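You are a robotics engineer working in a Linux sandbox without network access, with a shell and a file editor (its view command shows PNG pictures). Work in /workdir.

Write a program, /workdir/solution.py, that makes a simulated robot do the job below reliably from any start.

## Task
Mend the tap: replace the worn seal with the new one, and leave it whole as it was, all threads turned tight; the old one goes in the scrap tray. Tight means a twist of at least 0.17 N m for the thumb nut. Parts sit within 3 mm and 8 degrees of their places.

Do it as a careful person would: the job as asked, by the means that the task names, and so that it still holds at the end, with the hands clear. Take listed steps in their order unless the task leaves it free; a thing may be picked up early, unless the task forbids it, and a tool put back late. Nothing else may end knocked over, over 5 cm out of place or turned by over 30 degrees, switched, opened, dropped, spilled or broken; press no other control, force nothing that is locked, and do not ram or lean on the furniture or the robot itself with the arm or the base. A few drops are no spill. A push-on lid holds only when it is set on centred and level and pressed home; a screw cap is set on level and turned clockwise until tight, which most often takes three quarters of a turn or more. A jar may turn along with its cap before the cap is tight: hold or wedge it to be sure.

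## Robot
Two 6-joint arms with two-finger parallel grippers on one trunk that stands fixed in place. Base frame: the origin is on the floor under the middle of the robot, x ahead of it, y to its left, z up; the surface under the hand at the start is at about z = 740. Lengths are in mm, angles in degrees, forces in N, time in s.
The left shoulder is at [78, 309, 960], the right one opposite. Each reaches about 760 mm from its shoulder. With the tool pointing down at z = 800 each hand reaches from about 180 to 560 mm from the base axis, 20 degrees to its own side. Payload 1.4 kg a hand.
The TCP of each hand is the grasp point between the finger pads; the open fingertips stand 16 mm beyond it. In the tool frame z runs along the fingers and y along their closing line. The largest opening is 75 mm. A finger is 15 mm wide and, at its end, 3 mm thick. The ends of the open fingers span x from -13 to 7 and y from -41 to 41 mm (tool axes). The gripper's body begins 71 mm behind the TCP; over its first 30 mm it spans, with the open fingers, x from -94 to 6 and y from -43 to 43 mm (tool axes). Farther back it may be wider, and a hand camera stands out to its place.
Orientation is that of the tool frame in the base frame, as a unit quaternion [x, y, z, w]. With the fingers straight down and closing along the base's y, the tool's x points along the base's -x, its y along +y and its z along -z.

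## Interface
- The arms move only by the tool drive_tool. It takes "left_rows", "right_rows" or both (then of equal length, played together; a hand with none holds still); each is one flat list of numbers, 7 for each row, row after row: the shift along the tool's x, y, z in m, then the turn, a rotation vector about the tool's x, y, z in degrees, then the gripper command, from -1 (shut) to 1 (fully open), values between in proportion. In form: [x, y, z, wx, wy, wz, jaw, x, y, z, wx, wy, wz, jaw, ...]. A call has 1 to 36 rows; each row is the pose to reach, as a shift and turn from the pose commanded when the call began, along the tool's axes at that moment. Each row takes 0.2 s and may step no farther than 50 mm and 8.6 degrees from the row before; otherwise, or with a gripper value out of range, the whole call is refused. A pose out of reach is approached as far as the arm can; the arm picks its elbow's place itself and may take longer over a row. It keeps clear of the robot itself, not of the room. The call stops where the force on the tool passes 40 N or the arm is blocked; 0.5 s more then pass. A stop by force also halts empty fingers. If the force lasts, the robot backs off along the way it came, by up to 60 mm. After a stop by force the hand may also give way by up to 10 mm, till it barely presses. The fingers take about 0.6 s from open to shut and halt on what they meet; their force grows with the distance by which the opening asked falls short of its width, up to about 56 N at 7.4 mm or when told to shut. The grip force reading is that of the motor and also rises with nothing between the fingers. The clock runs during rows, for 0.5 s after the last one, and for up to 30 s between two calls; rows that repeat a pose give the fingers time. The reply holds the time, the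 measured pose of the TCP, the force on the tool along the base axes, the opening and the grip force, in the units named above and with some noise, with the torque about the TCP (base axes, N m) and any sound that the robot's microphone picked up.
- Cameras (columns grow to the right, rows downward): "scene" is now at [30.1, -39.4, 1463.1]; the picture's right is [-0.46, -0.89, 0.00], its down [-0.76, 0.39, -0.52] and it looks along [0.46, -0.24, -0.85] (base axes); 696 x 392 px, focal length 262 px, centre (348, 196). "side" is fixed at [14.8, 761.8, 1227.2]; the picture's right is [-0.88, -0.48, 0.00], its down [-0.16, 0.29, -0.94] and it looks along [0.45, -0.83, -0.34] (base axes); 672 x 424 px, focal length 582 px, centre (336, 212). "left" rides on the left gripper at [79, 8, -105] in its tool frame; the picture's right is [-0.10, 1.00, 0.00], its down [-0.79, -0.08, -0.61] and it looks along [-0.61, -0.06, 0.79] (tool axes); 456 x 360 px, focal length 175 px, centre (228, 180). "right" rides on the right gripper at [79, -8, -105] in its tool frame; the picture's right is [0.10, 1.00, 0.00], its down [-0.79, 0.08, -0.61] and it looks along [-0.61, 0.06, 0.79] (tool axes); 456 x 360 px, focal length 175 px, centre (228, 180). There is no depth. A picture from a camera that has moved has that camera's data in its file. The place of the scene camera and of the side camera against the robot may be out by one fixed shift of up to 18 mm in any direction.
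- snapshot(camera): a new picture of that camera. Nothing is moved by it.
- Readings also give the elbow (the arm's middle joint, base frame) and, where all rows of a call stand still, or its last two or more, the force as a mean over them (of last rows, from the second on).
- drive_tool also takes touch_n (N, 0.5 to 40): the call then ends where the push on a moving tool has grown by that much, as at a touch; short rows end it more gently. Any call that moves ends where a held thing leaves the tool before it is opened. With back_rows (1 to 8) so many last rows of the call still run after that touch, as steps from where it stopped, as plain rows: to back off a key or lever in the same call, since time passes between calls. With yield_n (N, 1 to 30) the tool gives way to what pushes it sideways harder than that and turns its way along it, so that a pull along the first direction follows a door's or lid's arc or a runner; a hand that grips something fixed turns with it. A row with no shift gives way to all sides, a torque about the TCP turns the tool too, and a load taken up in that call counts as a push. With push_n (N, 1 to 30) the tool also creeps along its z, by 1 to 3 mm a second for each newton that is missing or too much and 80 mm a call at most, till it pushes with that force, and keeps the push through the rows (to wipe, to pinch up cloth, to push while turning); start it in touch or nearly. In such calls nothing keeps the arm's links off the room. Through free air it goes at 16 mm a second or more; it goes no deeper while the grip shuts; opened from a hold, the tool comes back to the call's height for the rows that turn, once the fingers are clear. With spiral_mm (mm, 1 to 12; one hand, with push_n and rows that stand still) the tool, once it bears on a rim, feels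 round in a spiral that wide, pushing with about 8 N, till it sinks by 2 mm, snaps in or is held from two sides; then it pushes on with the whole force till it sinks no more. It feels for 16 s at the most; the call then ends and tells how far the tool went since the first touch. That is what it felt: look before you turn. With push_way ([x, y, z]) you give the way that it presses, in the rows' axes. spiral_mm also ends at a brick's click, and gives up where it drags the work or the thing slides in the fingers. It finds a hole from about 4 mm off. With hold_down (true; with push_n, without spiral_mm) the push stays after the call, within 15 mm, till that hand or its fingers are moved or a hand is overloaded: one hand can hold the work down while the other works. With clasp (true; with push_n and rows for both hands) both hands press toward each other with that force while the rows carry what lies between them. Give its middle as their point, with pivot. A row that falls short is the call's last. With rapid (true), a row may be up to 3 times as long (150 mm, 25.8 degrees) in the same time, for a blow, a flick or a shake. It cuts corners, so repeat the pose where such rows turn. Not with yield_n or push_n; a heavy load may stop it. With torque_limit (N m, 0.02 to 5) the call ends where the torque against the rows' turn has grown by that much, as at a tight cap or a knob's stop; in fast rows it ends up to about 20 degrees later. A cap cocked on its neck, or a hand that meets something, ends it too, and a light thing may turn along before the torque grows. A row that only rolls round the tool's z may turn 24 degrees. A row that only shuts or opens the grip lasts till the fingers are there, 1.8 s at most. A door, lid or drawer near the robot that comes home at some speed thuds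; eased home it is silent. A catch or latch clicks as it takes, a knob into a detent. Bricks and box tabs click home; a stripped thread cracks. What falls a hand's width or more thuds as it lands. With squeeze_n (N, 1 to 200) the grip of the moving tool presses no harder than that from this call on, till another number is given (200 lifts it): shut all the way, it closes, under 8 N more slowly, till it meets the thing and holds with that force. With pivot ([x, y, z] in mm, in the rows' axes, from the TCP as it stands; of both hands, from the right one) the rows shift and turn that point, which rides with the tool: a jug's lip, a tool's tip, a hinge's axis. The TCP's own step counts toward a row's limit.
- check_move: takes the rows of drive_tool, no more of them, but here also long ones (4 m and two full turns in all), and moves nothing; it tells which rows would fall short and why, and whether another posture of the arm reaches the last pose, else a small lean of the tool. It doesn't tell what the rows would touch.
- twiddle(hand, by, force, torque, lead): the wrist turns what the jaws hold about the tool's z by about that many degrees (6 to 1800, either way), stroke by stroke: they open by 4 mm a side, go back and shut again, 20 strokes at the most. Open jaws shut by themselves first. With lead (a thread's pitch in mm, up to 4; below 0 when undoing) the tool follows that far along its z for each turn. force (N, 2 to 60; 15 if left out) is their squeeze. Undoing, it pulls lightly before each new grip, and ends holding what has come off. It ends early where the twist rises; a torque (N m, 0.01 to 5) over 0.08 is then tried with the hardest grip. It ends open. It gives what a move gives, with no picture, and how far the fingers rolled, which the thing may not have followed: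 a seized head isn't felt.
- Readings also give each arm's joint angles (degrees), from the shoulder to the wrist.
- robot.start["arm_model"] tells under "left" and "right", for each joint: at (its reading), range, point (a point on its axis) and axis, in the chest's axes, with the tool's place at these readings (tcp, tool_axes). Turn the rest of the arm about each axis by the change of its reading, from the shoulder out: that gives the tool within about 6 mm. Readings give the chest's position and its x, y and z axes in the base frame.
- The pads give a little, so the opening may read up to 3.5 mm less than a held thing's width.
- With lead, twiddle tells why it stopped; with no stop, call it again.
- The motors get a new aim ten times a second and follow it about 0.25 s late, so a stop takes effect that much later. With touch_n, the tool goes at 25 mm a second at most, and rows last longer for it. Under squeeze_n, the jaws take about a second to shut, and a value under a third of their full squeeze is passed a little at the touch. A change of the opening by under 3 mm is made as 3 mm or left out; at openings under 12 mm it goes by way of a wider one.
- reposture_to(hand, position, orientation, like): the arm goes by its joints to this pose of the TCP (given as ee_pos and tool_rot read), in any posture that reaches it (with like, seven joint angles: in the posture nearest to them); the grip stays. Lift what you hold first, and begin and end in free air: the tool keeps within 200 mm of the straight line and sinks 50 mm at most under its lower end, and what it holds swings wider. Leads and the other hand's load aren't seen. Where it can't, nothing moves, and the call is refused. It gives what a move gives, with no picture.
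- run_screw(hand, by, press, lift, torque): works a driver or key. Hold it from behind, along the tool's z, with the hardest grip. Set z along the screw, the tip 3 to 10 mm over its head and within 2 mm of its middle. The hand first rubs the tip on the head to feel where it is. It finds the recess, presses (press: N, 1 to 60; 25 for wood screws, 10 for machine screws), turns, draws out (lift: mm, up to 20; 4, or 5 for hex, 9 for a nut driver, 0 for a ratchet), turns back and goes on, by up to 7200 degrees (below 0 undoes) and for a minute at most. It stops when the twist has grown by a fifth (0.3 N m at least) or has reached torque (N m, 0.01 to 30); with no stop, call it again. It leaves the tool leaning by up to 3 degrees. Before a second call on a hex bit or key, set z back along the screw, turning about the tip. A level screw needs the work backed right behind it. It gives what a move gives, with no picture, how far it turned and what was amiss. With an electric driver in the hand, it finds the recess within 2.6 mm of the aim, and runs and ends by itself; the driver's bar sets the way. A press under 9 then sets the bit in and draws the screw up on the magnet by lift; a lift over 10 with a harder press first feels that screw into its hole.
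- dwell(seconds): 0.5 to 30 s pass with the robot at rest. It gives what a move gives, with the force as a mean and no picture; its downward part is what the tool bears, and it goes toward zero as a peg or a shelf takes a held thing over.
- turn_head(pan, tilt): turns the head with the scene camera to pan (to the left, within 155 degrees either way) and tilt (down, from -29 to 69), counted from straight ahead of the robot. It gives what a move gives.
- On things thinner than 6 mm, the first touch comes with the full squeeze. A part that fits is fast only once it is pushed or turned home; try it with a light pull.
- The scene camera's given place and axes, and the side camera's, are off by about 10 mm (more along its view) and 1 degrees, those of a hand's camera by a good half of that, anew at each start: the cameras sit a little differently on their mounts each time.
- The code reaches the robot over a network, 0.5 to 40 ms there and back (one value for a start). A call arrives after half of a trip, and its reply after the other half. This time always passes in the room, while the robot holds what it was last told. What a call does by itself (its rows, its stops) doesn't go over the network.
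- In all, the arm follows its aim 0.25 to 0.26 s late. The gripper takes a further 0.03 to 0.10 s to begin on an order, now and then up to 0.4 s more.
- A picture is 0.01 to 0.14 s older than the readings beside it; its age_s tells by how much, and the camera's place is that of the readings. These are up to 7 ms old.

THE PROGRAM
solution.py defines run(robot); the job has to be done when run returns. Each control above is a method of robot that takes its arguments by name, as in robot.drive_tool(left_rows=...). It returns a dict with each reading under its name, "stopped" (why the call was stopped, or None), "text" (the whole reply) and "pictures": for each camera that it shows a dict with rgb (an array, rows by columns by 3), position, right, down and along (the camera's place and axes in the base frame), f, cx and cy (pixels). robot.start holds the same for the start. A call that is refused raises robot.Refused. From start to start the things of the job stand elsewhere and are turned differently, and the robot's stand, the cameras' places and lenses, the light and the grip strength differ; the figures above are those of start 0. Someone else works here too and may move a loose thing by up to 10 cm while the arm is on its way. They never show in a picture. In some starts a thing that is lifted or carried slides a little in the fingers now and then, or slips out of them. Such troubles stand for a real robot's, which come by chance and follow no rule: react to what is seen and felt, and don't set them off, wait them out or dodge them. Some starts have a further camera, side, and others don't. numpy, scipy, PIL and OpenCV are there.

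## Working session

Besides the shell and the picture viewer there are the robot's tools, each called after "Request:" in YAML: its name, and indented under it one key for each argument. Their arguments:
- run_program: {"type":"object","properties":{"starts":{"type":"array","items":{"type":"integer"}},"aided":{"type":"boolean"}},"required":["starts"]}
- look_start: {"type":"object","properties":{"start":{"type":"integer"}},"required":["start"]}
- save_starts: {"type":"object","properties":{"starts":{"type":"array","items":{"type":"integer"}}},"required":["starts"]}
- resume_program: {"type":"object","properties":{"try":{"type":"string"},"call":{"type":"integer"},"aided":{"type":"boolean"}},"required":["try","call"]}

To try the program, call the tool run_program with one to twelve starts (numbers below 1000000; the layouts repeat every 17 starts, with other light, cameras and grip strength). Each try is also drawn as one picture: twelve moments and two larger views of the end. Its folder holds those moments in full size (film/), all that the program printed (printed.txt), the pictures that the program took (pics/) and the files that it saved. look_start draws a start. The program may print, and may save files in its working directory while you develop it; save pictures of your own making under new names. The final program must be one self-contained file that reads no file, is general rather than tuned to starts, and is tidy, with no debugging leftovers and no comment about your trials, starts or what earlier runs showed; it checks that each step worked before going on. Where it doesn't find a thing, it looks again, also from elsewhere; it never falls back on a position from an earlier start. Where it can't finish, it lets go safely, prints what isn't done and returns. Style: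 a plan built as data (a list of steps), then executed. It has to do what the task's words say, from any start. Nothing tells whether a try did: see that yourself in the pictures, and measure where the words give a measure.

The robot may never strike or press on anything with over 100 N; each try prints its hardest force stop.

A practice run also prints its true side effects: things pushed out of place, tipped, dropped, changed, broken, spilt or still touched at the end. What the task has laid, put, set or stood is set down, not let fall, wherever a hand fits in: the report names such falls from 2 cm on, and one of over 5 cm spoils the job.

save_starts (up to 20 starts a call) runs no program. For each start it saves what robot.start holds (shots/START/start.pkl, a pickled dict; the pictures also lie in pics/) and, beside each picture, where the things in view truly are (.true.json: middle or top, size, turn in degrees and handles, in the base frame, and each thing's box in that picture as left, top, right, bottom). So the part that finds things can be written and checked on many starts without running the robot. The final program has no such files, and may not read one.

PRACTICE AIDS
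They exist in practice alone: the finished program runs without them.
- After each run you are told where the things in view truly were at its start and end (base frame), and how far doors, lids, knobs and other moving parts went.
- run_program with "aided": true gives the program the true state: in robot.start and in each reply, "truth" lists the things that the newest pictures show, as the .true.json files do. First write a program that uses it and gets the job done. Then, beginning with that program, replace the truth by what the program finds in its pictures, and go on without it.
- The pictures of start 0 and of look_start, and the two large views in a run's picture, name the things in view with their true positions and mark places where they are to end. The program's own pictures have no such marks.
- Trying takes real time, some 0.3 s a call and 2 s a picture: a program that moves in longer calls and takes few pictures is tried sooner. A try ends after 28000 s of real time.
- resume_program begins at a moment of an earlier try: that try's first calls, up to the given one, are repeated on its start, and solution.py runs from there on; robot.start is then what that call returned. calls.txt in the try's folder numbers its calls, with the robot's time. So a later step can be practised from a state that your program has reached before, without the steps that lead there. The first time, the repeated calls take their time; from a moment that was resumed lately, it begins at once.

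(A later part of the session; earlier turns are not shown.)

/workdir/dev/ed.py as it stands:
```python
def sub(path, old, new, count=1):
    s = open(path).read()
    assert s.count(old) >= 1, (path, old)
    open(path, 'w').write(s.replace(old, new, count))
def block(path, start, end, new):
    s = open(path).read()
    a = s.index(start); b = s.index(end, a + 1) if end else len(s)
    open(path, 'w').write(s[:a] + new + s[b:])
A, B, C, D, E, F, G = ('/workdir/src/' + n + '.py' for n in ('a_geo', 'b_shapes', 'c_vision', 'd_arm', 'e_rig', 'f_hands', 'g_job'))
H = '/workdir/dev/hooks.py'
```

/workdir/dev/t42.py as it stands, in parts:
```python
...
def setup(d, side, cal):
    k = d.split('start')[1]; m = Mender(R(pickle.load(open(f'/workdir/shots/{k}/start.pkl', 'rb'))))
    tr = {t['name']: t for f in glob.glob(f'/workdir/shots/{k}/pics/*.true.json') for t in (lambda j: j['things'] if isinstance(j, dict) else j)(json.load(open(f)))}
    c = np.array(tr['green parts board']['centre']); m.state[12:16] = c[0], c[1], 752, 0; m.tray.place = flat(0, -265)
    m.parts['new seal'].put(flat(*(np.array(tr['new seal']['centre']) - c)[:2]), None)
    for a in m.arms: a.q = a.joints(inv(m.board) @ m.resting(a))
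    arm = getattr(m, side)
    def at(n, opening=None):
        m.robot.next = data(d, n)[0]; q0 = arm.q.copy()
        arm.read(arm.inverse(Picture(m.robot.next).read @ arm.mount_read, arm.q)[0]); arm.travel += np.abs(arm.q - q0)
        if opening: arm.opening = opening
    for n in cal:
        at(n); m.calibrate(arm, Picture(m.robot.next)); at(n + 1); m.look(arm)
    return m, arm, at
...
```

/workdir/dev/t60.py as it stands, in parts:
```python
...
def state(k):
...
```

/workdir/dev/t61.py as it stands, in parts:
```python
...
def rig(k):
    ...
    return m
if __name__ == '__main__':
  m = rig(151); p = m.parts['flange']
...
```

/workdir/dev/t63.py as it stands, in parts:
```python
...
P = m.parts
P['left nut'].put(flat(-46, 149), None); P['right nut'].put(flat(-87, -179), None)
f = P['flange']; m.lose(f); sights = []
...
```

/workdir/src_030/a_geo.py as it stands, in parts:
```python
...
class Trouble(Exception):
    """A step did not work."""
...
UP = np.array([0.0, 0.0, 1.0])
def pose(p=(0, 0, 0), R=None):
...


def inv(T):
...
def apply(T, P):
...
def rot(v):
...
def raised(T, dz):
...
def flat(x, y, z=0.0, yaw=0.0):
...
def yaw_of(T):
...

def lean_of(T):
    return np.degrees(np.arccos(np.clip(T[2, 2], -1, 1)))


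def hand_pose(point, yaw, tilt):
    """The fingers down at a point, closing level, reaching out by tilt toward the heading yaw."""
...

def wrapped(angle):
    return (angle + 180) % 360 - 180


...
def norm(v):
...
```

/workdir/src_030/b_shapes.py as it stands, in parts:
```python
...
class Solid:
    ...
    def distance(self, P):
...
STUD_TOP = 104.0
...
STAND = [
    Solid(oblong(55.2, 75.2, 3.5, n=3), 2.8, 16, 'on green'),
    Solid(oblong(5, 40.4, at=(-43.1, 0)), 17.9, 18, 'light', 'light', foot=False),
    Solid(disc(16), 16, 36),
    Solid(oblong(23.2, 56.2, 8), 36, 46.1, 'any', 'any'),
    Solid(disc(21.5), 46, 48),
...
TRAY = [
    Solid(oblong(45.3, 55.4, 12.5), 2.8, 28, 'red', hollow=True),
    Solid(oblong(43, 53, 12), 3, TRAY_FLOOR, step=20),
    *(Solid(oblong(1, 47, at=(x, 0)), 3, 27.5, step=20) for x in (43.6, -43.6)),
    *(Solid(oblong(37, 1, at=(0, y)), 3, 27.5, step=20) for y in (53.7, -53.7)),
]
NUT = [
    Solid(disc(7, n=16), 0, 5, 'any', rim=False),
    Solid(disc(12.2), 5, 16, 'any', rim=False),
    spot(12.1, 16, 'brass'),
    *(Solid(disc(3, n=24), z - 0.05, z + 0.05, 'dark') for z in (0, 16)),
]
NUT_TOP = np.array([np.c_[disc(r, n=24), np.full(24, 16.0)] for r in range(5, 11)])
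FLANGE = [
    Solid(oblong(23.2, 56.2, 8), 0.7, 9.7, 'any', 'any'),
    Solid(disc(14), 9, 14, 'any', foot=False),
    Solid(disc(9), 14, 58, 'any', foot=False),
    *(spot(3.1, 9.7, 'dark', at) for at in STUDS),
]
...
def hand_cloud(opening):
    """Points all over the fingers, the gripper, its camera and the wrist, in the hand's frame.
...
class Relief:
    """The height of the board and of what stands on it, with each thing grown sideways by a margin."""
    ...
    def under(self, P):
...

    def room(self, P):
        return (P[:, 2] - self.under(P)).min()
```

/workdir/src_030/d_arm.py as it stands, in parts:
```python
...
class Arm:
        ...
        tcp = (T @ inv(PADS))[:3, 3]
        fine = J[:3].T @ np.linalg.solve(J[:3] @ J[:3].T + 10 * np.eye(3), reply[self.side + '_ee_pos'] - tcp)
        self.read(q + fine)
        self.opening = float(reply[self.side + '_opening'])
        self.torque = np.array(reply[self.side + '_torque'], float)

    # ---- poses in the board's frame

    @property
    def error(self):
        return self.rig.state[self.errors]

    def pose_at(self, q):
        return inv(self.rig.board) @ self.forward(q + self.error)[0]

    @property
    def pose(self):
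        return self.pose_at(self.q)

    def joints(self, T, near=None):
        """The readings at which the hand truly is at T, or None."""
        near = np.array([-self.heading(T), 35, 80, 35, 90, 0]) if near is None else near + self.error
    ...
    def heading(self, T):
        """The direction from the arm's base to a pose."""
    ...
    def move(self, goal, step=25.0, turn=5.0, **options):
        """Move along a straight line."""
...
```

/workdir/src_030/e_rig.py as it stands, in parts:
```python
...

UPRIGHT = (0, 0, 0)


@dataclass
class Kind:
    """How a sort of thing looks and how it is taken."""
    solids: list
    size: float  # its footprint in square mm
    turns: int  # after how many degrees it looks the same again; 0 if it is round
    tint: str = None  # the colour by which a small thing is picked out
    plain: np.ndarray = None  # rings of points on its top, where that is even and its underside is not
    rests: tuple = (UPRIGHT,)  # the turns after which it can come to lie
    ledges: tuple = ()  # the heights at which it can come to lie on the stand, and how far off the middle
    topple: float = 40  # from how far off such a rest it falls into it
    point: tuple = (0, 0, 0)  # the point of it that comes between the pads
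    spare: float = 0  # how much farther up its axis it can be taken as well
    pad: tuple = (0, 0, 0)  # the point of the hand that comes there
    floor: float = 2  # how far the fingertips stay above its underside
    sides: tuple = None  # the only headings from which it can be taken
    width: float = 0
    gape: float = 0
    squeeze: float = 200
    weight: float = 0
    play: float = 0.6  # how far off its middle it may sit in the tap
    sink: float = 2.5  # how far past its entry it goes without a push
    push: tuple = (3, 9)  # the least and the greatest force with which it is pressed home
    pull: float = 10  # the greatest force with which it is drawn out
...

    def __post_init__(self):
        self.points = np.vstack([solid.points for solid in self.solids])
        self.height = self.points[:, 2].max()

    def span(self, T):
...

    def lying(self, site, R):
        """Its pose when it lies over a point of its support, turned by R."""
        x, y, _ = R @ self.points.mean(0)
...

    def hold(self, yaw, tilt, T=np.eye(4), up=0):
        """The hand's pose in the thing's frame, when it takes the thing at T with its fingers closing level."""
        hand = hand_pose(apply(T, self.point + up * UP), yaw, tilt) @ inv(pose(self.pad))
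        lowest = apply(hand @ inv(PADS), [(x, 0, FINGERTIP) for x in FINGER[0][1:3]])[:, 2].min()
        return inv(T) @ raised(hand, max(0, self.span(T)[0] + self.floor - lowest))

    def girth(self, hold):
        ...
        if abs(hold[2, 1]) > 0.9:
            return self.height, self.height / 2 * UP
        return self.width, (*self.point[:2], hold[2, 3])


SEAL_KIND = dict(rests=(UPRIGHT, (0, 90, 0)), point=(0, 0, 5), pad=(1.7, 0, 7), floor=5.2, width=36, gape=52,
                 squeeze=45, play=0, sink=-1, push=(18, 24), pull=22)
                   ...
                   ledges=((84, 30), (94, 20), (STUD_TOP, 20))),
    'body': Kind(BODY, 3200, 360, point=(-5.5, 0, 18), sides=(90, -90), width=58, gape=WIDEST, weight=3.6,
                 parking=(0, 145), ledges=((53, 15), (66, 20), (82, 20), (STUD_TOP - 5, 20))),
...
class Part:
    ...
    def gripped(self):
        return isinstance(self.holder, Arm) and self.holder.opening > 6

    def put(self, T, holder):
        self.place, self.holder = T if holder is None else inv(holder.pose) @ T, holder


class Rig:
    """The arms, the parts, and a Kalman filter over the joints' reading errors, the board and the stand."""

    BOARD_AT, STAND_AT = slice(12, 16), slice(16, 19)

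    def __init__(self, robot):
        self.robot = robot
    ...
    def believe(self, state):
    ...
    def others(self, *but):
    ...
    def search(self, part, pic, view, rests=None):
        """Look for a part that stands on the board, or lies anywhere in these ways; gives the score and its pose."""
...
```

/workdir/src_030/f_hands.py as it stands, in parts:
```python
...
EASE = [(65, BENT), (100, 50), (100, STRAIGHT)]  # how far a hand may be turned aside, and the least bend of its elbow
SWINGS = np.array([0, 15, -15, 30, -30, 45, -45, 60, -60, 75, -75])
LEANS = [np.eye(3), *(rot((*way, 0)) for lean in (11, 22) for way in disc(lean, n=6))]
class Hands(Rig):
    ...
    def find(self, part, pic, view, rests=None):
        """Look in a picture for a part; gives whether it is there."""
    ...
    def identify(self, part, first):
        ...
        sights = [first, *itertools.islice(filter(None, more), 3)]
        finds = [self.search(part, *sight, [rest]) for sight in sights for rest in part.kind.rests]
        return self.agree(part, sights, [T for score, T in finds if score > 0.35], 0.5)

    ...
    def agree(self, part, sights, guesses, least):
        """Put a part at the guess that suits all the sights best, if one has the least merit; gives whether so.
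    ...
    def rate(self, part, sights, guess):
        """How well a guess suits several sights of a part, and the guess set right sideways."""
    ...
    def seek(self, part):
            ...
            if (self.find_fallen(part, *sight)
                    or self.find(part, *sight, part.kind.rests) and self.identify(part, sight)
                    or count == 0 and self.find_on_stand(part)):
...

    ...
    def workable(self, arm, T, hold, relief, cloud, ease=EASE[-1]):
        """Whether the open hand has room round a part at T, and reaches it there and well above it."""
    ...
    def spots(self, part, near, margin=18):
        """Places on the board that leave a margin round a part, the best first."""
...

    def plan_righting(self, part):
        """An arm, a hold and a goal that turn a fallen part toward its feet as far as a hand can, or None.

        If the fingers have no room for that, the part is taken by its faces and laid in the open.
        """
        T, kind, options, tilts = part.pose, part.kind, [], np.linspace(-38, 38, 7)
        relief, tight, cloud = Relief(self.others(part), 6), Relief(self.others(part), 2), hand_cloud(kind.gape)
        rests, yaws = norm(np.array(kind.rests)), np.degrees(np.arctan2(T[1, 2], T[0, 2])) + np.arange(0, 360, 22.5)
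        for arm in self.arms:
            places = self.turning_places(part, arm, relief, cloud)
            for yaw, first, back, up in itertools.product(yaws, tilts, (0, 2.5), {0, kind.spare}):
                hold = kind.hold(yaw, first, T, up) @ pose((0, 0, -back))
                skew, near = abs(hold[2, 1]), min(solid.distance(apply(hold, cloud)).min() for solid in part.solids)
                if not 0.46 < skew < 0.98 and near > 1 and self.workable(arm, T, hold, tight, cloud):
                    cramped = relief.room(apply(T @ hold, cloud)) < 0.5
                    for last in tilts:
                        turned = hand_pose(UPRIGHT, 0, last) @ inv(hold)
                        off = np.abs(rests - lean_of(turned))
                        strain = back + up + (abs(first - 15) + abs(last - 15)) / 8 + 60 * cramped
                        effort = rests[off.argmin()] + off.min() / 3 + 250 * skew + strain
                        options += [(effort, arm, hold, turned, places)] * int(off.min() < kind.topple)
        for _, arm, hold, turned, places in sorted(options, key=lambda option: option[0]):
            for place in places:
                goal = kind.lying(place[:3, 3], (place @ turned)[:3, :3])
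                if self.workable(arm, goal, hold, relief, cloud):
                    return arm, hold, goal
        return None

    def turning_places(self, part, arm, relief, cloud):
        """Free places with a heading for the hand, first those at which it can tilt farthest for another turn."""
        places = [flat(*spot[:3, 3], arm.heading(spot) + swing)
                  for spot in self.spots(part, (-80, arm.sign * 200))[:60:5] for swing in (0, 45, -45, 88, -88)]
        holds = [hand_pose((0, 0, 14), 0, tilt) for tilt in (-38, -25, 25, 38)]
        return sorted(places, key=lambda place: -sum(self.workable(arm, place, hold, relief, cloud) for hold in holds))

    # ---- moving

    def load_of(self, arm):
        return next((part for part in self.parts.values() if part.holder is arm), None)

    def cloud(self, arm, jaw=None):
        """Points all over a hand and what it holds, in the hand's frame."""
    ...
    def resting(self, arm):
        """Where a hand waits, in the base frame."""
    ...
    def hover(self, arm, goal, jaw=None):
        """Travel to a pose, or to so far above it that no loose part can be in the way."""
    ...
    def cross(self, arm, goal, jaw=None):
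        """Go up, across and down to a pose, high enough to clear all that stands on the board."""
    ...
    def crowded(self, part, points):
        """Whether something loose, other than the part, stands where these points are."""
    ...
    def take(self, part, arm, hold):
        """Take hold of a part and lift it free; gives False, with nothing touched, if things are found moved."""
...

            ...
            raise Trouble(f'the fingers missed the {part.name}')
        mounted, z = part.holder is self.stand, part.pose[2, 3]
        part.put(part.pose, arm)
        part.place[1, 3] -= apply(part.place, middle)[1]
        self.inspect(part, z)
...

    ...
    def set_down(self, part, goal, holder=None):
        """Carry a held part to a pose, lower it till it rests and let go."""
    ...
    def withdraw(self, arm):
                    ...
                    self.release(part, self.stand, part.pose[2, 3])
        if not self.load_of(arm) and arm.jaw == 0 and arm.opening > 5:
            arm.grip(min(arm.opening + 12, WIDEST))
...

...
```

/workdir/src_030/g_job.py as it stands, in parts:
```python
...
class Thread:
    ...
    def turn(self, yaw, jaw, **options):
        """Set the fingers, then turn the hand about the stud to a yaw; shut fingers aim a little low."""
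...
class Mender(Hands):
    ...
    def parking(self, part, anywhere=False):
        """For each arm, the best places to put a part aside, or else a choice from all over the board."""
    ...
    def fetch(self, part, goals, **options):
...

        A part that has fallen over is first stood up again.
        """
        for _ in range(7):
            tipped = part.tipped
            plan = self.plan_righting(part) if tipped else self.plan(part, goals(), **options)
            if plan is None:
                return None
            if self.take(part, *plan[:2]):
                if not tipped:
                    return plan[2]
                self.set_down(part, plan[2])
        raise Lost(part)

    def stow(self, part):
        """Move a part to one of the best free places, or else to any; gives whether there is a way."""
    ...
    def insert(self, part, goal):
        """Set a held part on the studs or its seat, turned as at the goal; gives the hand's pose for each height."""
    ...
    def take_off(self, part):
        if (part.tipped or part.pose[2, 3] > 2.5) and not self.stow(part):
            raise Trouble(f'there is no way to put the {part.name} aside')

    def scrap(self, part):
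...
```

```bash
cd /workdir && export OMP_NUM_THREADS=1 && cat > /tmp/e1.py <<'EOF'
import sys; sys.path.insert(0, '/workdir/dev')
from ed import *
sub(E, """    rests: tuple = (UPRIGHT,)  # the turns after which it can come to lie
""", """    rests: tuple = (UPRIGHT,)  # the turns after which it can come to lie
    leans: tuple = ()  # further turns in which it can stay if it is propped
""")
sub(E, "    spare: float = 0  # how much farther up its axis it can be taken as well\n",
       "    spares: tuple = ()  # further points at which it can be taken when it has fallen\n")
sub(E, "    width: float = 0\n", "    width: float = 0\n    thickness: float = 0  # between the faces by which it can be taken when it lies on its edge\n")
sub(E, """    def hold(self, yaw, tilt, T=np.eye(4), up=0):
        \"\"\"The hand's pose in the thing's frame, when it takes the thing at T with its fingers closing level.\"\"\"
        hand = hand_pose(apply(T, self.point + up * UP), yaw, tilt) @ inv(pose(self.pad))
""", """    def hold(self, yaw, tilt, T=np.eye(4), point=None):
        \"\"\"The hand's pose in the thing's frame, when it takes the thing at T with its fingers closing level.\"\"\"
        hand = hand_pose(apply(T, point or self.point), yaw, tilt) @ inv(pose(self.pad))
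""")
sub(E, "            return self.height, self.height / 2 * UP\n", "            return self.thickness, self.thickness / 2 * UP\n")
sub(E, "        self.height = self.points[:, 2].max()\n", "")
block(E, "SEAL_KIND = ", "    'body': Kind(", """SEAL_KIND = dict(rests=(UPRIGHT, (0, 90, 0)), point=(0, 0, 5), pad=(1.7, 0, 7), floor=5.2, width=36, thickness=11.6,
                 gape=52, squeeze=45, play=0, sink=-1, push=(18, 24), pull=22)
KINDS = {
    'stand': Kind(STAND, 16500, 180),
    'tray': Kind(TRAY, 9000, 180),
    'nut': Kind(NUT, 450, 0, 'brass', NUT_TOP, rests=(UPRIGHT, (0, 39, 0), (0, 90, 0), (0, 180, 0)), topple=19,
                point=(0, 0, 11), floor=2.5, width=24, thickness=16, gape=42, squeeze=45, weight=0.4,
                loose=(0.15, 0.15, 0.8, 0.3, 0.3, 0.01), parking=(-90, 175)),
    'flange': Kind(FLANGE, 5000, 180, rests=(UPRIGHT, (0, 106, 0)), leans=((0, 20, 0), (0, 36, 0), (11, 0, 0)),
                   point=(0, 0, 38), spares=((0, 0, 49), (0, 32, 5), (0, -32, 5)), width=18, thickness=9.7, gape=42,
                   weight=3.0, loose=(0.5, 0.5, 0.15, 0.1, 0.1, 0.6), parking=(75, 140),
                   ledges=((84, 30), (94, 20), (STUD_TOP, 20))),
""")
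sub(E, """    @property
    def tipped(self):""", """    @property
    def leaning(self):
        return lean_of(self.pose) > 8

    @property
    def tipped(self):""")
sub(E, "self.holder.opening > 6", "self.holder.opening > NARROWEST")
sub(F, "arm.jaw == 0 and arm.opening > 5", "arm.jaw == 0 and arm.opening > NARROWEST")
sub(E, "UPRIGHT = (0, 0, 0)\n", "UPRIGHT = (0, 0, 0)\nNARROWEST = 4.0  # fingers that shut farther than this are empty\n")
sub(E, """        self.place, self.holder = T if holder is None else inv(holder.pose) @ T, holder
""", """        self.place, self.holder = T if holder is None else inv(holder.pose) @ T, holder

    def square(self):
        \"\"\"Allow for the turn that shutting fingers give a part which lies askew between them.\"\"\"
        axis = self.place[:3, 2]
        aim = axis * ((0, 1, 0) if abs(axis[1]) > 0.7 else (1, 0, 1))
        self.place = pose(R=rot(np.degrees(np.cross(axis, aim / norm(aim))))) @ self.place
""")
sub(F, """        finds = [self.search(part, *sight, [rest]) for sight in sights for rest in part.kind.rests]
""", """        finds = [self.search(part, *sight, [rest]) for sight in sights for rest in part.kind.rests + part.kind.leans]
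""")
sub(F, "self.find(part, *sight, part.kind.rests) and", "self.find(part, *sight, part.kind.rests + part.kind.leans) and")
block(F, "            for yaw, first, back, up in", "    def turning_places", """            for yaw, first, back, point in itertools.product(yaws, tilts, (0, 2.5), (kind.point, *kind.spares)):
                hold = kind.hold(yaw, first, T, point) @ pose((0, 0, -back))
                skew, near = abs(hold[2, 1]), min(solid.distance(apply(hold, cloud)).min() for solid in part.solids)
                by_faces = skew > 0.95 and point[2] < kind.thickness
                if (skew < 0.46 or by_faces) and near > 1 and self.workable(arm, T, hold, tight, cloud):
                    cramped = relief.room(apply(T @ hold, cloud)) < 0.5
                    for last in [first] if by_faces and kind.turns else tilts:
                        turned = hand_pose(UPRIGHT, 0, last) @ inv(hold)
                        off = np.abs(rests - lean_of(turned))
                        strain = back + norm(np.subtract(point, kind.point)) + (abs(first - 15) + abs(last - 15)) / 8
                        effort = rests[off.argmin()] + off.min() / 3 + 250 * skew + strain + 60 * cramped
                        turns = [flat(0, 0, 0, spin) @ turned for spin in ((90, -90) if by_faces else (0,))]
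                        options += [(effort, arm, hold, turns, places)] * int(off.min() < kind.topple)
        for _, arm, hold, turns, places in sorted(options, key=lambda option: option[0]):
            for place, turned in itertools.product(places, turns):
                goal = kind.lying(place[:3, 3], (place @ turned)[:3, :3])
                if self.workable(arm, goal, hold, relief, cloud):
                    return arm, hold, goal
        return None

""")
sub(F, """        mounted, z = part.holder is self.stand, part.pose[2, 3]
        part.put(part.pose, arm)
""", """        mounted, leaning, z = part.holder is self.stand, part.leaning, part.pose[2, 3]
        part.put(part.pose, arm)
        if leaning:
            part.square()
""")
sub(G, """        A part that has fallen over is first stood up again.""", """        A part that has fallen over, or leans too far for that, is first stood up again.""")
sub(G, """            tipped = part.tipped
            plan = self.plan_righting(part) if tipped else self.plan(part, goals(), **options)
            if plan is None:
                return None
            if self.take(part, *plan[:2]):
                if not tipped:
                    return plan[2]
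                self.set_down(part, plan[2])
""", """            direct = None if part.tipped else self.plan(part, goals(), **options)
            plan = self.plan_righting(part) if direct is None and part.leaning else direct
            if plan is None:
                return None
            if self.take(part, *plan[:2]):
                if direct:
                    return plan[2]
                self.set_down(part, plan[2])
""")
sub(G, """        if (part.tipped or part.pose[2, 3] > 2.5) and not self.stow(part):
            raise Trouble(f'there is no way to put the {part.name} aside')
""", """        if (part.leaning or part.pose[2, 3] > 2.5) and not self.stow(part) and part.pose[2, 3] > 40:
            raise Trouble(f'there is no way to get the {part.name} off the tap')
""")
EOF
python3 /tmp/e1.py && grep -n "kind.height\|\.height\b" src/*.py; awk 'length>120{print FILENAME": "FNR}' src/*.py
cd dev && cat > t64.py <<'EOF'
from t61 import *
def chain(m, p, verbose=False):
    out = ''
    for a in m.arms:
        a.q = a.joints(inv(m.board) @ m.resting(a))
        def follow(*paths, a=a, **k):
            for p_ in paths:
                if len(p_): a.q = p_[-1]
        a.follow = follow
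    for k in range(7):
        direct = None if p.tipped else m.plan(p, m.parking(p)) 
        r = m.plan_righting(p) if direct is None and p.leaning else direct
        if not r: return out + f' None@{p.pose[:3, 3].round()}'
        arm, hold, goal = r
        out += f' {arm.side[0]}{"F" if abs(hold[2,1])>.9 else ""}{180 - lean_of(p.pose @ hold):.0f}/{180 - lean_of(goal @ hold):.0f}>{lean_of(goal):.0f}@{goal[:2,3].round()}'
        try:
            m.hover(arm, raised(p.pose @ hold, 40), p.kind.gape); arm.move(p.pose @ hold); l = p.leaning; p.put(p.pose, arm)
            if l: p.square()
            if verbose: print(p.place.round(2), lean_of(p.pose))
            arm.move(raised(arm.pose, 24)); hold = inv(p.place)
            m.hover(arm, raised(goal, 20) @ hold)
            if m.crowded(p, apply(goal @ hold, m.cloud(arm, p.kind.gape))): return out + ' taken'
            arm.move(goal @ hold)
            if verbose: print('room', Relief(m.others(p), 0).room(apply(goal @ hold, hand_cloud(p.kind.gape))))
        except Trouble as t: return out + ' ' + str(t)
        if direct: return out + ' OK'
        rests = norm(np.array(p.kind.rests)); to = rests[np.abs(rests - lean_of(goal)).argmin()]
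        axis = np.cross(UP, goal[:3, 2]); axis /= max(norm(axis), 1e-9)
        p.put(p.kind.lying(apply(goal, p.kind.points.mean(0)) * (1, 1, 0), rot(axis * (to - lean_of(goal))) @ goal[:3, :3]), None)
        arm.move(raised(arm.pose, 30))
    return out + ' loops'
if __name__ == '__main__':
    t = time.time(); m = rig(151); print(chain(m, m.parts['flange'], True), time.time() - t)
    m = rig(144); p = m.parts['flange']; p.put(pose((73, 94, 9), rot((-4, 22, 0))), None); print(chain(m, p, True), time.time() - t)
EOF
cat > t65.py <<'EOF'
from t61 import *
m = rig(144); st, places, sights, qs = pickle.load(open('/tmp/sights144.pkl', 'rb')); m.believe(st)
for a, q in zip(m.arms, qs): a.q = q
m.left.q = m.left.joints(inv(m.board) @ m.resting(m.left))
f = m.parts['flange']; t = time.time()
finds = [m.search(f, *s, [r]) for s in sights for r in f.kind.rests + f.kind.leans]
for s, T in finds: print(round(s, 2), T[:3, 3], T[:3, 2], round(lean_of(T)), round(yaw_of(T)), round(m.rate(f, sights, T)[0], 2))
print(m.agree(f, sights, [T for s, T in finds if s > 0.35], 0.5), f.pose, lean_of(f.pose), apply(f.pose, (0, 0, 29)), m.rate(f, sights, f.pose)[0], time.time() - t)
EOF
(timeout 300 python3 t64.py > /tmp/o151 2>&1 &  timeout 300 python3 t65.py > /tmp/o144 2>&1; wait); cat /tmp/o151 /tmp/o144
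```

```text
src/b_shapes.py:161:        self.height = np.full((400, 600), ground - BOARD_THICKNESS, np.float32)
src/b_shapes.py:167:                cv2.fillConvexPoly(self.height, hull, corners[:, 2].max())
src/b_shapes.py:168:        self.height = cv2.dilate(self.height, cv2.getStructuringElement(cv2.MORPH_ELLIPSE, (margin + 1,) * 2))
src/b_shapes.py:171:        size = np.array(self.height.shape)
src/b_shapes.py:175:        return self.height[tuple(self.cells(P).T)]
src/e_rig.py:264:            levels = np.unique(relief.height) if rests and kind.tint else []
src/g_job.py:41:        return self.rig.stand.pose @ flat(*self.nut.home[:2, 3], self.height if z is None else z, yaw) @ self.hold
src/g_job.py:97:        self.nut.place[2, 3] = np.clip(self.height + PITCH * (last - first) / 360, self.nut.home[2, 3], THREAD_START)
src/g_job.py:118:            if (lifted or self.height > THREAD_START - 0.1) and self.pull():
src/g_job.py:142:            if count % 7 == 0 or self.height < home + (1.6 if stiff else 0.1):
src/g_job.py:144:                if self.height < home + (1.6 if stiff else 0.5):
src/g_job.py:164:        if self.height > self.nut.home[2, 3] + 2:
[[  0.43   0.9    0.   -28.93]
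 [ -0.     0.     1.    -5.  ]
 [  0.9   -0.43   0.    13.68]
 [  0.     0.     0.     1.  ]] 90.20636078725465
room 7.420184181827288
[[-0.37  0.   -0.93 35.23]
 [ 0.    1.   -0.   -0.  ]
 [ 0.93 -0.   -0.37 14.23]
 [ 0.    0.    0.    1.  ]] 106.00000000172753
room 33.286763973463216
[[-0.03  0.94 -0.34 13.  ]
 [ 1.    0.03  0.    0.  ]
 [ 0.01 -0.34 -0.94 35.71]
 [ 0.    0.    0.    1.  ]] 1.9090959104164224e-06
room 27.44549090899538
 lF25/25>106@[-74. 247.] l38/38>30@[-75. 258.] l20/20>0@[ 45. 135.] OK 9.129464864730835
[[-0.66 -0.12 -0.74 28.1 ]
 [-0.18  0.98  0.   -0.  ]
 [ 0.73  0.13 -0.67 28.08]
 [ 0.    0.    0.    1.  ]] 22.360672197324067
room 33.41220373398667
[[-0.2   0.92 -0.34 13.  ]
 [ 0.98  0.21 -0.   -0.  ]
 [ 0.07 -0.33 -0.94 35.71]
 [ 0.    0.    0.    1.  ]] 0.0
room 27.446569584328536
 l25/38>10@[-45. 236.] l20/20>0@[ 45. 150.] OK 18.586352348327637
0.47 [97.85 95.    0.  ] [0. 0. 1.] 0 1 0.36
0.5 [67.96 95.77 25.67] [ 0.96  0.   -0.28] 106 0 0.33
0.67 [75.83 95.79  7.98] [0.34 0.01 0.94] 20 1 0.61
0.52 [74.09 95.39 13.77] [0.59 0.01 0.81] 36 1 0.47
0.44 [83.96 91.47 10.74] [0.02 0.19 0.98] 11 173 0.31
0.4 [96.38 96.19  0.  ] [0. 0. 1.] 0 1 0.35
0.48 [56.24 74.73 25.67] [-0.03  0.96 -0.28] 106 92 0.33
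0.7 [75.56 95.58  7.98] [0.34 0.   0.94] 20 1 0.62
0.49 [65.35 95.83 13.77] [0.59 0.   0.81] 36 0 0.38
0.39 [79.64 95.17 10.74] [0.   0.19 0.98] 11 180 0.38
0.37 [80.61 90.42  0.  ] [0. 0. 1.] 0 1 0.36
0.32 [70.4  78.16 25.67] [ 0.82  0.49 -0.28] 106 31 0.21
0.54 [74.25 95.01  7.98] [0.34 0.01 0.94] 20 1 0.61
0.57 [ 93.82 142.87  13.77] [-0.59  0.    0.81] 36 180 0.3
0.39 [79.87 93.18 10.74] [-0.    0.19  0.98] 11 -180 0.36
True [[ 0.91 -0.01  0.42 72.97]
 [ 0.01  1.    0.01 95.75]
 [-0.42  0.    0.91  9.26]
 [ 0.    0.    0.    1.  ]] 24.64902303385994 [85.06 95.93 35.62] 0.923894951915902 45.86265754699707
```

```bash
cd /workdir/dev && export OMP_NUM_THREADS=1 && cat > t66.py <<'EOF'
from t64 import *
k = int(sys.argv[1]); rng = np.random.default_rng(k); t0 = time.time()
def free(m, p):
    P = apply(p.pose, p.kind.points)
    return Relief(m.others(p), 0).room(P) > -0.5 and (np.abs(P[:, :2]) < (130, 350)).all()
cases = [('flange', 1)] * 2 + [('new seal', 1), ('flange', 1), ('left nut', 2), ('flange', 1), ('left nut', 1), ('flange', 1), ('left nut', 3)]
for name, rest in cases * 3:
    if time.time() - t0 > 130: break
    m = rig(k); p = m.parts[name]
    if name != 'flange': m.parts['flange'].put(flat(0, 0, 84), m.stand)
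    while True:
        s = rng.choice([1, -1]) if name == 'flange' else 1
        site = np.array([rng.uniform(20, 110), s * rng.uniform(0, 170), 0]) if name == 'flange' else np.array([rng.uniform(-110, 60), rng.uniform(0, 200), 0])
        p.put(p.kind.lying(site, rot(rng.uniform(0, 360) * UP) @ rot(p.kind.rests[rest])), None)
        if free(m, p): break
    print(k, name, rest, site.round(), round(np.degrees(np.arctan2(p.pose[1, 2], p.pose[0, 2]))), chain(m, p), flush=True)
EOF
(timeout 200 python3 t66.py 151 > /tmp/o151 2>&1 &  timeout 200 python3 t66.py 144 > /tmp/o144 2>&1; wait); cat /tmp/o151 /tmp/o144
```

```text
151 flange 1 [ 89. 150.   0.] 49  l13/13>106@[-74. 247.] l38/38>30@[-75. 258.] l20/20>0@[ 45. 135.] OK
151 flange 1 [  41. -137.    0.] -66  r38/38>30@[   6. -161.] r20/20>0@[  45. -150.] OK
151 new seal 1 [-66. 184.   0.] -6  l13/38>39@[-60. 236.] l20/20>0@[-30. 135.] OK
151 flange 1 [  52. -139.    0.] 62  r13/13>106@[ -21. -160.] taken
151 left nut 2 [-85.  97.   0.] -156  l38/38>14@[-90. 197.] l20/20>0@[-90. 180.] OK
151 flange 1 [ 40. 138.   0.] -99  l13/13>106@[-74. 247.] l38/38>30@[-75. 258.] l20/20>0@[ 45. 135.] OK
151 left nut 1 [-107.  120.    0.] 140  l25/13>1@[-90. 195.] l20/20>0@[-90. 180.] OK
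151 flange 1 [ 68. 169.   0.] -52  l13/13>106@[-74. 247.] l38/38>30@[-75. 282.] l20/20>0@[ 45. 135.] OK
151 left nut 3 [ 35. 138.   0.] -55  l38/38>104@[-88. 203.] l38/38>14@[-90. 197.] l20/20>0@[-90. 180.] OK
151 flange 1 [ 76. 116.   0.] -73  l13/13>106@[-74. 247.] l38/38>30@[-75. 282.] l20/20>0@[ 45. 135.] OK
151 flange 1 [  50. -116.    0.] 103  r25/25>106@[ -21. -160.] taken
151 new seal 1 [ 48. 124.   0.] 13  l13/13>90@[-45. 234.] l38/38>14@[-60. 238.] l20/20>0@[-30. 135.] OK
151 flange 1 [ 94. 122.   0.] 18  lF13/13>106@[-74. 247.] l38/38>30@[-75. 258.] l20/20>0@[ 45. 135.] OK
151 left nut 2 [ 26. 115.   0.] -44  l25/25>90@[-92. 187.] l38/38>14@[-90. 193.] l20/20>0@[-90. 180.] OK
151 flange 1 [ 29. 161.   0.] 180  l38/38>30@[-75. 282.] l20/20>0@[ 45. 135.] OK
151 left nut 1 [-68. 125.   0.] 175  l25/13>1@[-90. 195.] l20/20>0@[-90. 180.] OK
151 flange 1 [  57. -139.    0.] -11  r13/13>106@[ -21. -160.] taken
151 left nut 3 [-39. 182.   0.] 125  l38/38>104@[-88. 203.] l38/38>14@[-90. 197.] l20/20>0@[-90. 180.] OK
151 flange 1 [  23. -143.    0.] 0  r13/13>106@[ -21. -160.] taken
151 flange 1 [ 74. 103.   0.] -150  lF13/13>106@[-76. 293.] l38/38>30@[-75. 282.] l20/20>0@[ 45. 135.] OK
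151 new seal 1 [-67. 195.   0.] -171  l38/38>14@[-45. 242.] l20/20>0@[-30. 135.] OK
151 flange 1 [ 68. 106.   0.] -50  l13/13>106@[-74. 247.] l38/38>30@[-75. 258.] l20/20>0@[ 45. 135.] OK
151 left nut 2 [-96.   8.   0.] 84  r25/25>90@[ -92. -292.] r38/38>14@[ -90. -298.] r20/20>0@[ -30. -150.] OK
151 flange 1 [ 22. 146.   0.] 42  l13/13>106@[-74. 247.] l38/38>30@[-75. 258.] l20/20>0@[ 45. 135.] OK
144 flange 1 [  36. -143.    0.] 41  r25/25>106@[ -21. -160.] taken
144 flange 1 [  84. -132.    0.] 173  r38/38>106@[  21. -140.] taken
144 new seal 1 [-23.  96.   0.] -119  l0/0>90@[-89. 216.] l38/38>14@[-90. 212.] l20/20>0@[-90. 120.] OK
144 flange 1 [ 56. -87.   0.] -175  None@[ 79. -85.  26.]
144 left nut 2 [-15. 124.   0.] 23  l0/38>52@[-45. 232.] l25/13>1@[-45. 225.] l20/20>0@[-45. 135.] OK
144 flange 1 [  52. -132.    0.] -93  None@[  54. -109.   26.]
144 left nut 1 [-104.  147.    0.] -156  l13/13>18@[-47. 223.] l20/20>0@[-45. 135.] OK
144 flange 1 [ 43. 158.   0.] 122  l38/38>30@[-45. 252.] l20/20>0@[ 45. 150.] OK
144 left nut 3 [-89.  60.   0.] 45  l38/38>104@[-90. 278.] l38/38>14@[-45. 223.] taken
144 flange 1 [ 46. 146.   0.] -57  l25/25>106@[-46. 217.] l38/38>30@[-45. 252.] l20/20>0@[ 45. 150.] OK
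144 flange 1 [  74. -138.    0.] -20  rF25/25>106@[ -21. -145.] the right hand cannot reach its goal
144 new seal 1 [-84. 178.   0.] 167  l38/38>14@[-90. 212.] l20/20>0@[-90. 120.] OK
144 flange 1 [ 63. 155.   0.] 61  lF13/13>106@[-46. 217.] l38/38>30@[-45. 252.] l20/20>0@[ 45. 150.] OK
144 left nut 2 [-95. 115.   0.] 100  l38/38>14@[-45. 223.] taken
144 flange 1 [  77. -102.    0.] -56  rF25/25>106@[ -21. -145.] the right hand cannot reach its goal
144 left nut 1 [ -7. 167.   0.] -77  l0/38>1@[-45. 225.] l20/20>0@[-45. 135.] OK
144 flange 1 [ 29. 141.   0.] -44  l13/13>106@[-46. 217.] l38/38>30@[-45. 252.] l20/20>0@[ 45. 150.] OK
144 left nut 3 [ 16. 195.   0.] -101  l38/38>104@[-90. 278.] l38/38>14@[-45. 223.] taken
144 flange 1 [ 64. 145.   0.] 24  l25/25>106@[-46. 217.] l38/38>30@[-45. 252.] l20/20>0@[ 45. 150.] OK
144 flange 1 [  69. -163.    0.] 180  r25/25>106@[  21. -140.] r25/25>106@[  21. -140.] r25/25>106@[  21. -140.] r25/25>106@[  21. -140.] r25/25>106@[  21. -140.] r25/25>106@[  21. -140.] r25/25>106@[  21. -140.] loops
```

```bash
cd /workdir && export OMP_NUM_THREADS=1 && cat > /tmp/e2.py <<'EOF'
import sys; sys.path.insert(0, '/workdir/dev')
from ed import *
block(E, "\n    def square(self):", "\n\nclass Rig", "")
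sub(A, "def wrapped(angle):", '''def squared(place):
    """A thing's pose in a hand after the shutting fingers have turned its axis along them or across them."""
    axis = place[:3, 2]
    aim = axis * ((0, 1, 0) if abs(axis[1]) > 0.7 else (1, 0, 1))
    return pose(R=rot(np.degrees(np.cross(axis, aim / norm(aim))))) @ place


def wrapped(angle):''')
sub(F, "            part.square()\n", "            part.place = squared(part.place)\n")
sub(F, """                if self.workable(arm, goal, hold, relief, cloud):
                    return arm, hold, goal
        return None

    def turning""", """                free = not relief.under(apply(goal, kind.points)).any()
                if free and self.workable(arm, goal, inv(squared(inv(hold))), relief, cloud):
                    return arm, hold, goal
        return None

    def turning""")
EOF
python3 /tmp/e2.py && sed -n 100,128p src/e_rig.py && cd dev && sed -i 's/            if l: p.square()/            arm.opening = 20\n            if l: p.place = squared(p.place)/' t64.py && cat > t66.py <<'EOF'
from t64 import *
k = int(sys.argv[1]); rng = np.random.default_rng(k + 1); t0 = time.time()
def free(m, p):
    P = apply(p.pose, p.kind.points)
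    return Relief(m.others(p), 0).room(P) > -0.5 and (np.abs(P[:, :2]) < (130, 350)).all()
m = rig(k); p = m.parts['flange']
if k == 144: p.put(pose((72.97, 95.75, 9.26), rot((-0.5, 24.6, 0.5))), None)
print(chain(m, p), flush=True)
cases = [('flange', 1, (472, -50), -1), ('flange', 1, (422, 0), -1), ('left nut', 2, (522, 50), 1), ('flange', 1, (422, 50), 1), ('left nut', 3, (522, 50), 1), ('flange', 1, (522, 100), 1), ('flange', 1, (472, -50), -1)]
for name, rest, at, s in cases * 3:
    if time.time() - t0 > 80: break
    m = rig(k); p = m.parts[name]; m.state[12:14] = at
    if name != 'flange': m.parts['flange'].put(flat(0, 0, 84), m.stand)
    while True:
        site = np.array([rng.uniform(20, 110), s * rng.uniform(0, 170), 0]) if name == 'flange' else np.array([rng.uniform(-110, 60), rng.uniform(0, 200), 0])
        p.put(p.kind.lying(site, rot(rng.uniform(0, 360) * UP) @ rot(p.kind.rests[rest])), None)
        if free(m, p): break
    print(at, name, rest, site.round(), round(np.degrees(np.arctan2(p.pose[1, 2], p.pose[0, 2]))), chain(m, p), flush=True)
EOF
(timeout 120 python3 t66.py 151 > /tmp/o151 2>&1 &  timeout 120 python3 t66.py 144 > /tmp/o144 2>&1; wait); cat /tmp/o151 /tmp/o144
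```

```text
    def leaning(self):
        return lean_of(self.pose) > 8

    @property
    def tipped(self):
        return lean_of(self.pose) > 25

    @property
    def top(self):
        return self.kind.span(self.pose)[1]

    @property
    def gripped(self):
        return isinstance(self.holder, Arm) and self.holder.opening > NARROWEST

    def put(self, T, holder):
        self.place, self.holder = T if holder is None else inv(holder.pose) @ T, holder


class Rig:
    """The arms, the parts, and a Kalman filter over the joints' reading errors, the board and the stand."""

    BOARD_AT, STAND_AT = slice(12, 16), slice(16, 19)

    def __init__(self, robot):
        self.robot = robot
        self.state = np.zeros(19)
        self.spread = np.diag(np.square(FIRST_DOUBTS))
        self.arms = self.left, self.right = Arm(self, 'left', 0), Arm(self, 'right', 1)
 lF25/25>106@[-74. 247.] l38/38>30@[-75. 258.] l20/20>0@[ 45. 135.] OK
(472, -50) flange 1 [  75. -161.    0.] -65  r13/13>106@[ -12. -170.] r13/13>106@[ -12. -170.] r13/13>106@[ -12. -170.] r13/13>106@[ -12. -170.] r13/13>106@[ -12. -170.] r13/13>106@[ -12. -170.] r13/13>106@[ -12. -170.] loops
(422, 0) flange 1 [  89. -131.    0.] 43  r13/13>106@[ -21. -141.] r13/13>106@[ -21. -141.] r13/13>106@[ -21. -141.] r13/13>106@[ -21. -141.] r13/13>106@[ -21. -141.] r13/13>106@[ -21. -141.] r13/13>106@[ -21. -141.] loops
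(522, 50) left nut 2 [-91.  98.   0.] 136  l38/38>14@[-90. 197.] l20/20>0@[-90. 180.] OK
(422, 50) flange 1 [ 33. 120.   0.] -132  l13/13>106@[-96. 260.] l13/13>106@[-90. 252.] l38/38>30@[-83. 261.] l20/20>0@[ 75. 150.] OK
(522, 50) left nut 3 [-41. 167.   0.] 162  l38/38>104@[-89. 203.] l38/38>14@[-90. 197.] l20/20>0@[-90. 180.] OK
 l25/38>12@[-45. 235.] l20/20>0@[ 45. 150.] OK
(472, -50) flange 1 [  39. -150.    0.] -115  r25/25>106@[  23. -144.] r38/38>30@[   3. -162.] r20/20>0@[  45. -150.] OK
(422, 0) flange 1 [  44. -131.    0.] 95  r25/25>106@[   9. -144.] r13/13>106@[   9. -144.] r13/13>106@[   9. -144.] r13/13>106@[   9. -144.] r13/13>106@[   9. -144.] r13/13>106@[   9. -144.] r13/13>106@[   9. -144.] loops
(522, 50) left nut 2 [-62. 128.   0.] 0  l0/38>52@[-45. 232.] l13/25>1@[-45. 225.] l20/20>0@[-45. 135.] OK
(422, 50) flange 1 [ 66. 108.   0.] 70  l38/38>30@[-46. 228.] l20/20>0@[ 45. 150.] OK
(522, 50) left nut 3 [ 34. 168.   0.] -52  l38/38>104@[-45. 217.] l38/38>14@[-45. 227.] l20/20>0@[-45. 135.] OK
(522, 100) flange 1 [ 93. 144.   0.] -14  None@[ 70. 149.  26.]
(472, -50) flange 1 [  76. -158.    0.] 7  r13/13>106@[ -12. -170.] r13/13>106@[ -12. -170.] r13/13>106@[ -12. -170.] r13/13>106@[ -12. -170.] r13/13>106@[ -12. -170.] r13/13>106@[ -12. -170.] r13/13>106@[ -12. -170.] loops
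```

```bash
cd /workdir && export OMP_NUM_THREADS=1 && cat > /tmp/e3.py <<'EOF'
import sys; sys.path.insert(0, '/workdir/dev')
from ed import *
block(F, "    def plan_righting(self, part):", "    # ---- moving", '''    def plan_righting(self, part):
        """An arm, a hold and a goal that turn a fallen part toward its feet as far as a hand can, or None.

        If the fingers have no room for that, the part is laid in the open, if need be taken by its faces.
        """
        T, kind, options, tilts = part.pose, part.kind, [], np.linspace(-STEEPEST, STEEPEST, 7)
        relief, tight, cloud = Relief(self.others(part), 6), Relief(self.others(part), 2), hand_cloud(kind.gape)
        rests, yaws = norm(np.array(kind.rests)), bearing_of(T) + np.arange(0, 360, 22.5)
        for arm in self.arms:
            places = self.turning_places(part, arm, relief, cloud)
            for yaw, first, back, point in itertools.product(yaws, tilts, (0, 2.5), (kind.point, *kind.spares)):
                hold = kind.hold(yaw, first, T, point) @ pose((0, 0, -back))
                skew = abs(hold[2, 1])
                by_faces = skew > 0.95 and point[2] < kind.thickness
                if ((skew < 0.46 or by_faces) and kind.room(apply(hold, cloud)) > 1
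                        and self.workable(arm, T, hold, tight, cloud)):
                    cramped = relief.room(apply(T @ hold, cloud)) < 0.5
                    for last in [first] if by_faces and kind.turns else tilts:
                        turned = hand_pose(UPRIGHT, 0, last) @ inv(hold)
                        off = np.abs(rests - lean_of(turned))
                        strain = back + norm(np.subtract(point, kind.point)) + (abs(first - 15) + abs(last - 15)) / 8
                        effort = rests[off.argmin()] + off.min() / 3 + 250 * skew + strain + 60 * cramped
                        options += [(effort, arm, hold, turned, places)] * int(off.min() < kind.topple)
        for _, arm, hold, turned, places in sorted(options, key=lambda option: option[0]):
            goals = (kind.lying(place[:3, 3], (place @ turned)[:3, :3]) for place in places)
            goals = [goal for goal in goals if not relief.under(apply(goal, kind.points)).any()
                     and self.workable(arm, goal, inv(squared(inv(hold))), relief, cloud)]
            if goals:
                return arm, hold, next((goal for goal in goals if self.rightable(kind, goal, relief, cloud)), goals[0])
        return None

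    def turning_places(self, part, arm, relief, cloud):
        """Free places with a heading for the hand, first those at which it can tilt farthest for another turn."""
        near, across = (self.spots(part, (-80, arm.sign * y)) for y in (200, -150))
        places = [flat(*spot[:3, 3], arm.heading(spot) + swing)
                  for spot in near[:60:5] + across[:30:5] for swing in (0, 45, -45, 88, -88)]
        holds = [hand_pose((0, 0, 14), 0, tilt) for tilt in (-STEEPEST, -25, 25, STEEPEST)]
        return sorted(places, key=lambda place: -sum(self.workable(arm, place, hold, relief, cloud) for hold in holds))

    def rightable(self, kind, T, relief, cloud):
        """Whether a thing that is let go at T falls on its feet, or a hand can take it there for a full turn."""
        holds = kind.hold(bearing_of(T), -STEEPEST, T), kind.hold(bearing_of(T) + 180, STEEPEST, T)
        return lean_of(T) < kind.topple or any(self.workable(arm, T, hold, relief, cloud)
                                               for arm in self.arms for hold in holds)

''')
sub(F, "SWINGS = ", "STEEPEST = 38.0  # how far a hand tilts either way to stand a part up\nSWINGS = ")
sub(A, "def lean_of(T):", '''def bearing_of(T):
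    """The direction in which a pose leans."""
    return np.degrees(np.arctan2(T[1, 2], T[0, 2]))


def lean_of(T):''')
sub(E, "    def lying(self, site, R):", '''    def room(self, P):
        """How far these points, given in its frame, stay clear of it."""
        return min(solid.distance(P).min() for solid in self.solids)

    def lying(self, site, R):''')
EOF
python3 /tmp/e3.py && awk 'length>120{print FILENAME": "FNR}' src/*.py; cd dev && sed -i 's/> 80: break/> 70: break/' t66.py
(timeout 110 python3 t66.py 151 > /tmp/o151 2>&1 &  timeout 110 python3 t66.py 144 > /tmp/o144 2>&1; wait); cat /tmp/o151 /tmp/o144
```

```text
 lF25/25>106@[-52. 271.] l38/38>30@[-75. 282.] l20/20>0@[ 45. 135.] OK
(472, -50) flange 1 [  75. -161.    0.] -65  r13/13>106@[ -12. -170.] r13/13>106@[ -12. -170.] r13/13>106@[ -12. -170.] r13/13>106@[ -12. -170.] r13/13>106@[ -12. -170.] r13/13>106@[ -12. -170.] r13/13>106@[ -12. -170.] loops
(422, 0) flange 1 [  89. -131.    0.] 43  r13/13>106@[ -21. -141.] r13/13>106@[ -21. -141.] r13/13>106@[ -21. -141.] r13/13>106@[ -21. -141.] r13/13>106@[ -21. -141.] r13/13>106@[ -21. -141.] r13/13>106@[ -21. -141.] loops
(522, 50) left nut 2 [-91.  98.   0.] 136  l38/38>14@[-90. 197.] l20/20>0@[-90. 180.] OK
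(422, 50) flange 1 [ 33. 120.   0.] -132  l13/13>106@[-83. 248.] l38/38>30@[-83. 261.] l20/20>0@[ 75. 150.] OK
 l25/38>12@[-45. 235.] l20/20>0@[ 45. 150.] OK
(472, -50) flange 1 [  39. -150.    0.] -115  r25/25>106@[  23. -144.] r38/38>30@[   3. -162.] r20/20>0@[  45. -150.] OK
(422, 0) flange 1 [  44. -131.    0.] 95  r25/25>106@[   9. -144.] r13/13>106@[   9. -144.] r13/13>106@[   9. -144.] r13/13>106@[   9. -144.] r13/13>106@[   9. -144.] r13/13>106@[   9. -144.] r13/13>106@[   9. -144.] loops
(522, 50) left nut 2 [-62. 128.   0.] 0  l0/38>52@[-45. 232.] l13/25>1@[-45. 225.] l20/20>0@[-45. 135.] OK
(422, 50) flange 1 [ 66. 108.   0.] 70  l38/38>30@[-46. 228.] l20/20>0@[ 45. 150.] OK
(522, 50) left nut 3 [ 34. 168.   0.] -52  l38/38>104@[-45. 217.] l38/38>14@[-45. 227.] l20/20>0@[-45. 135.] OK
```

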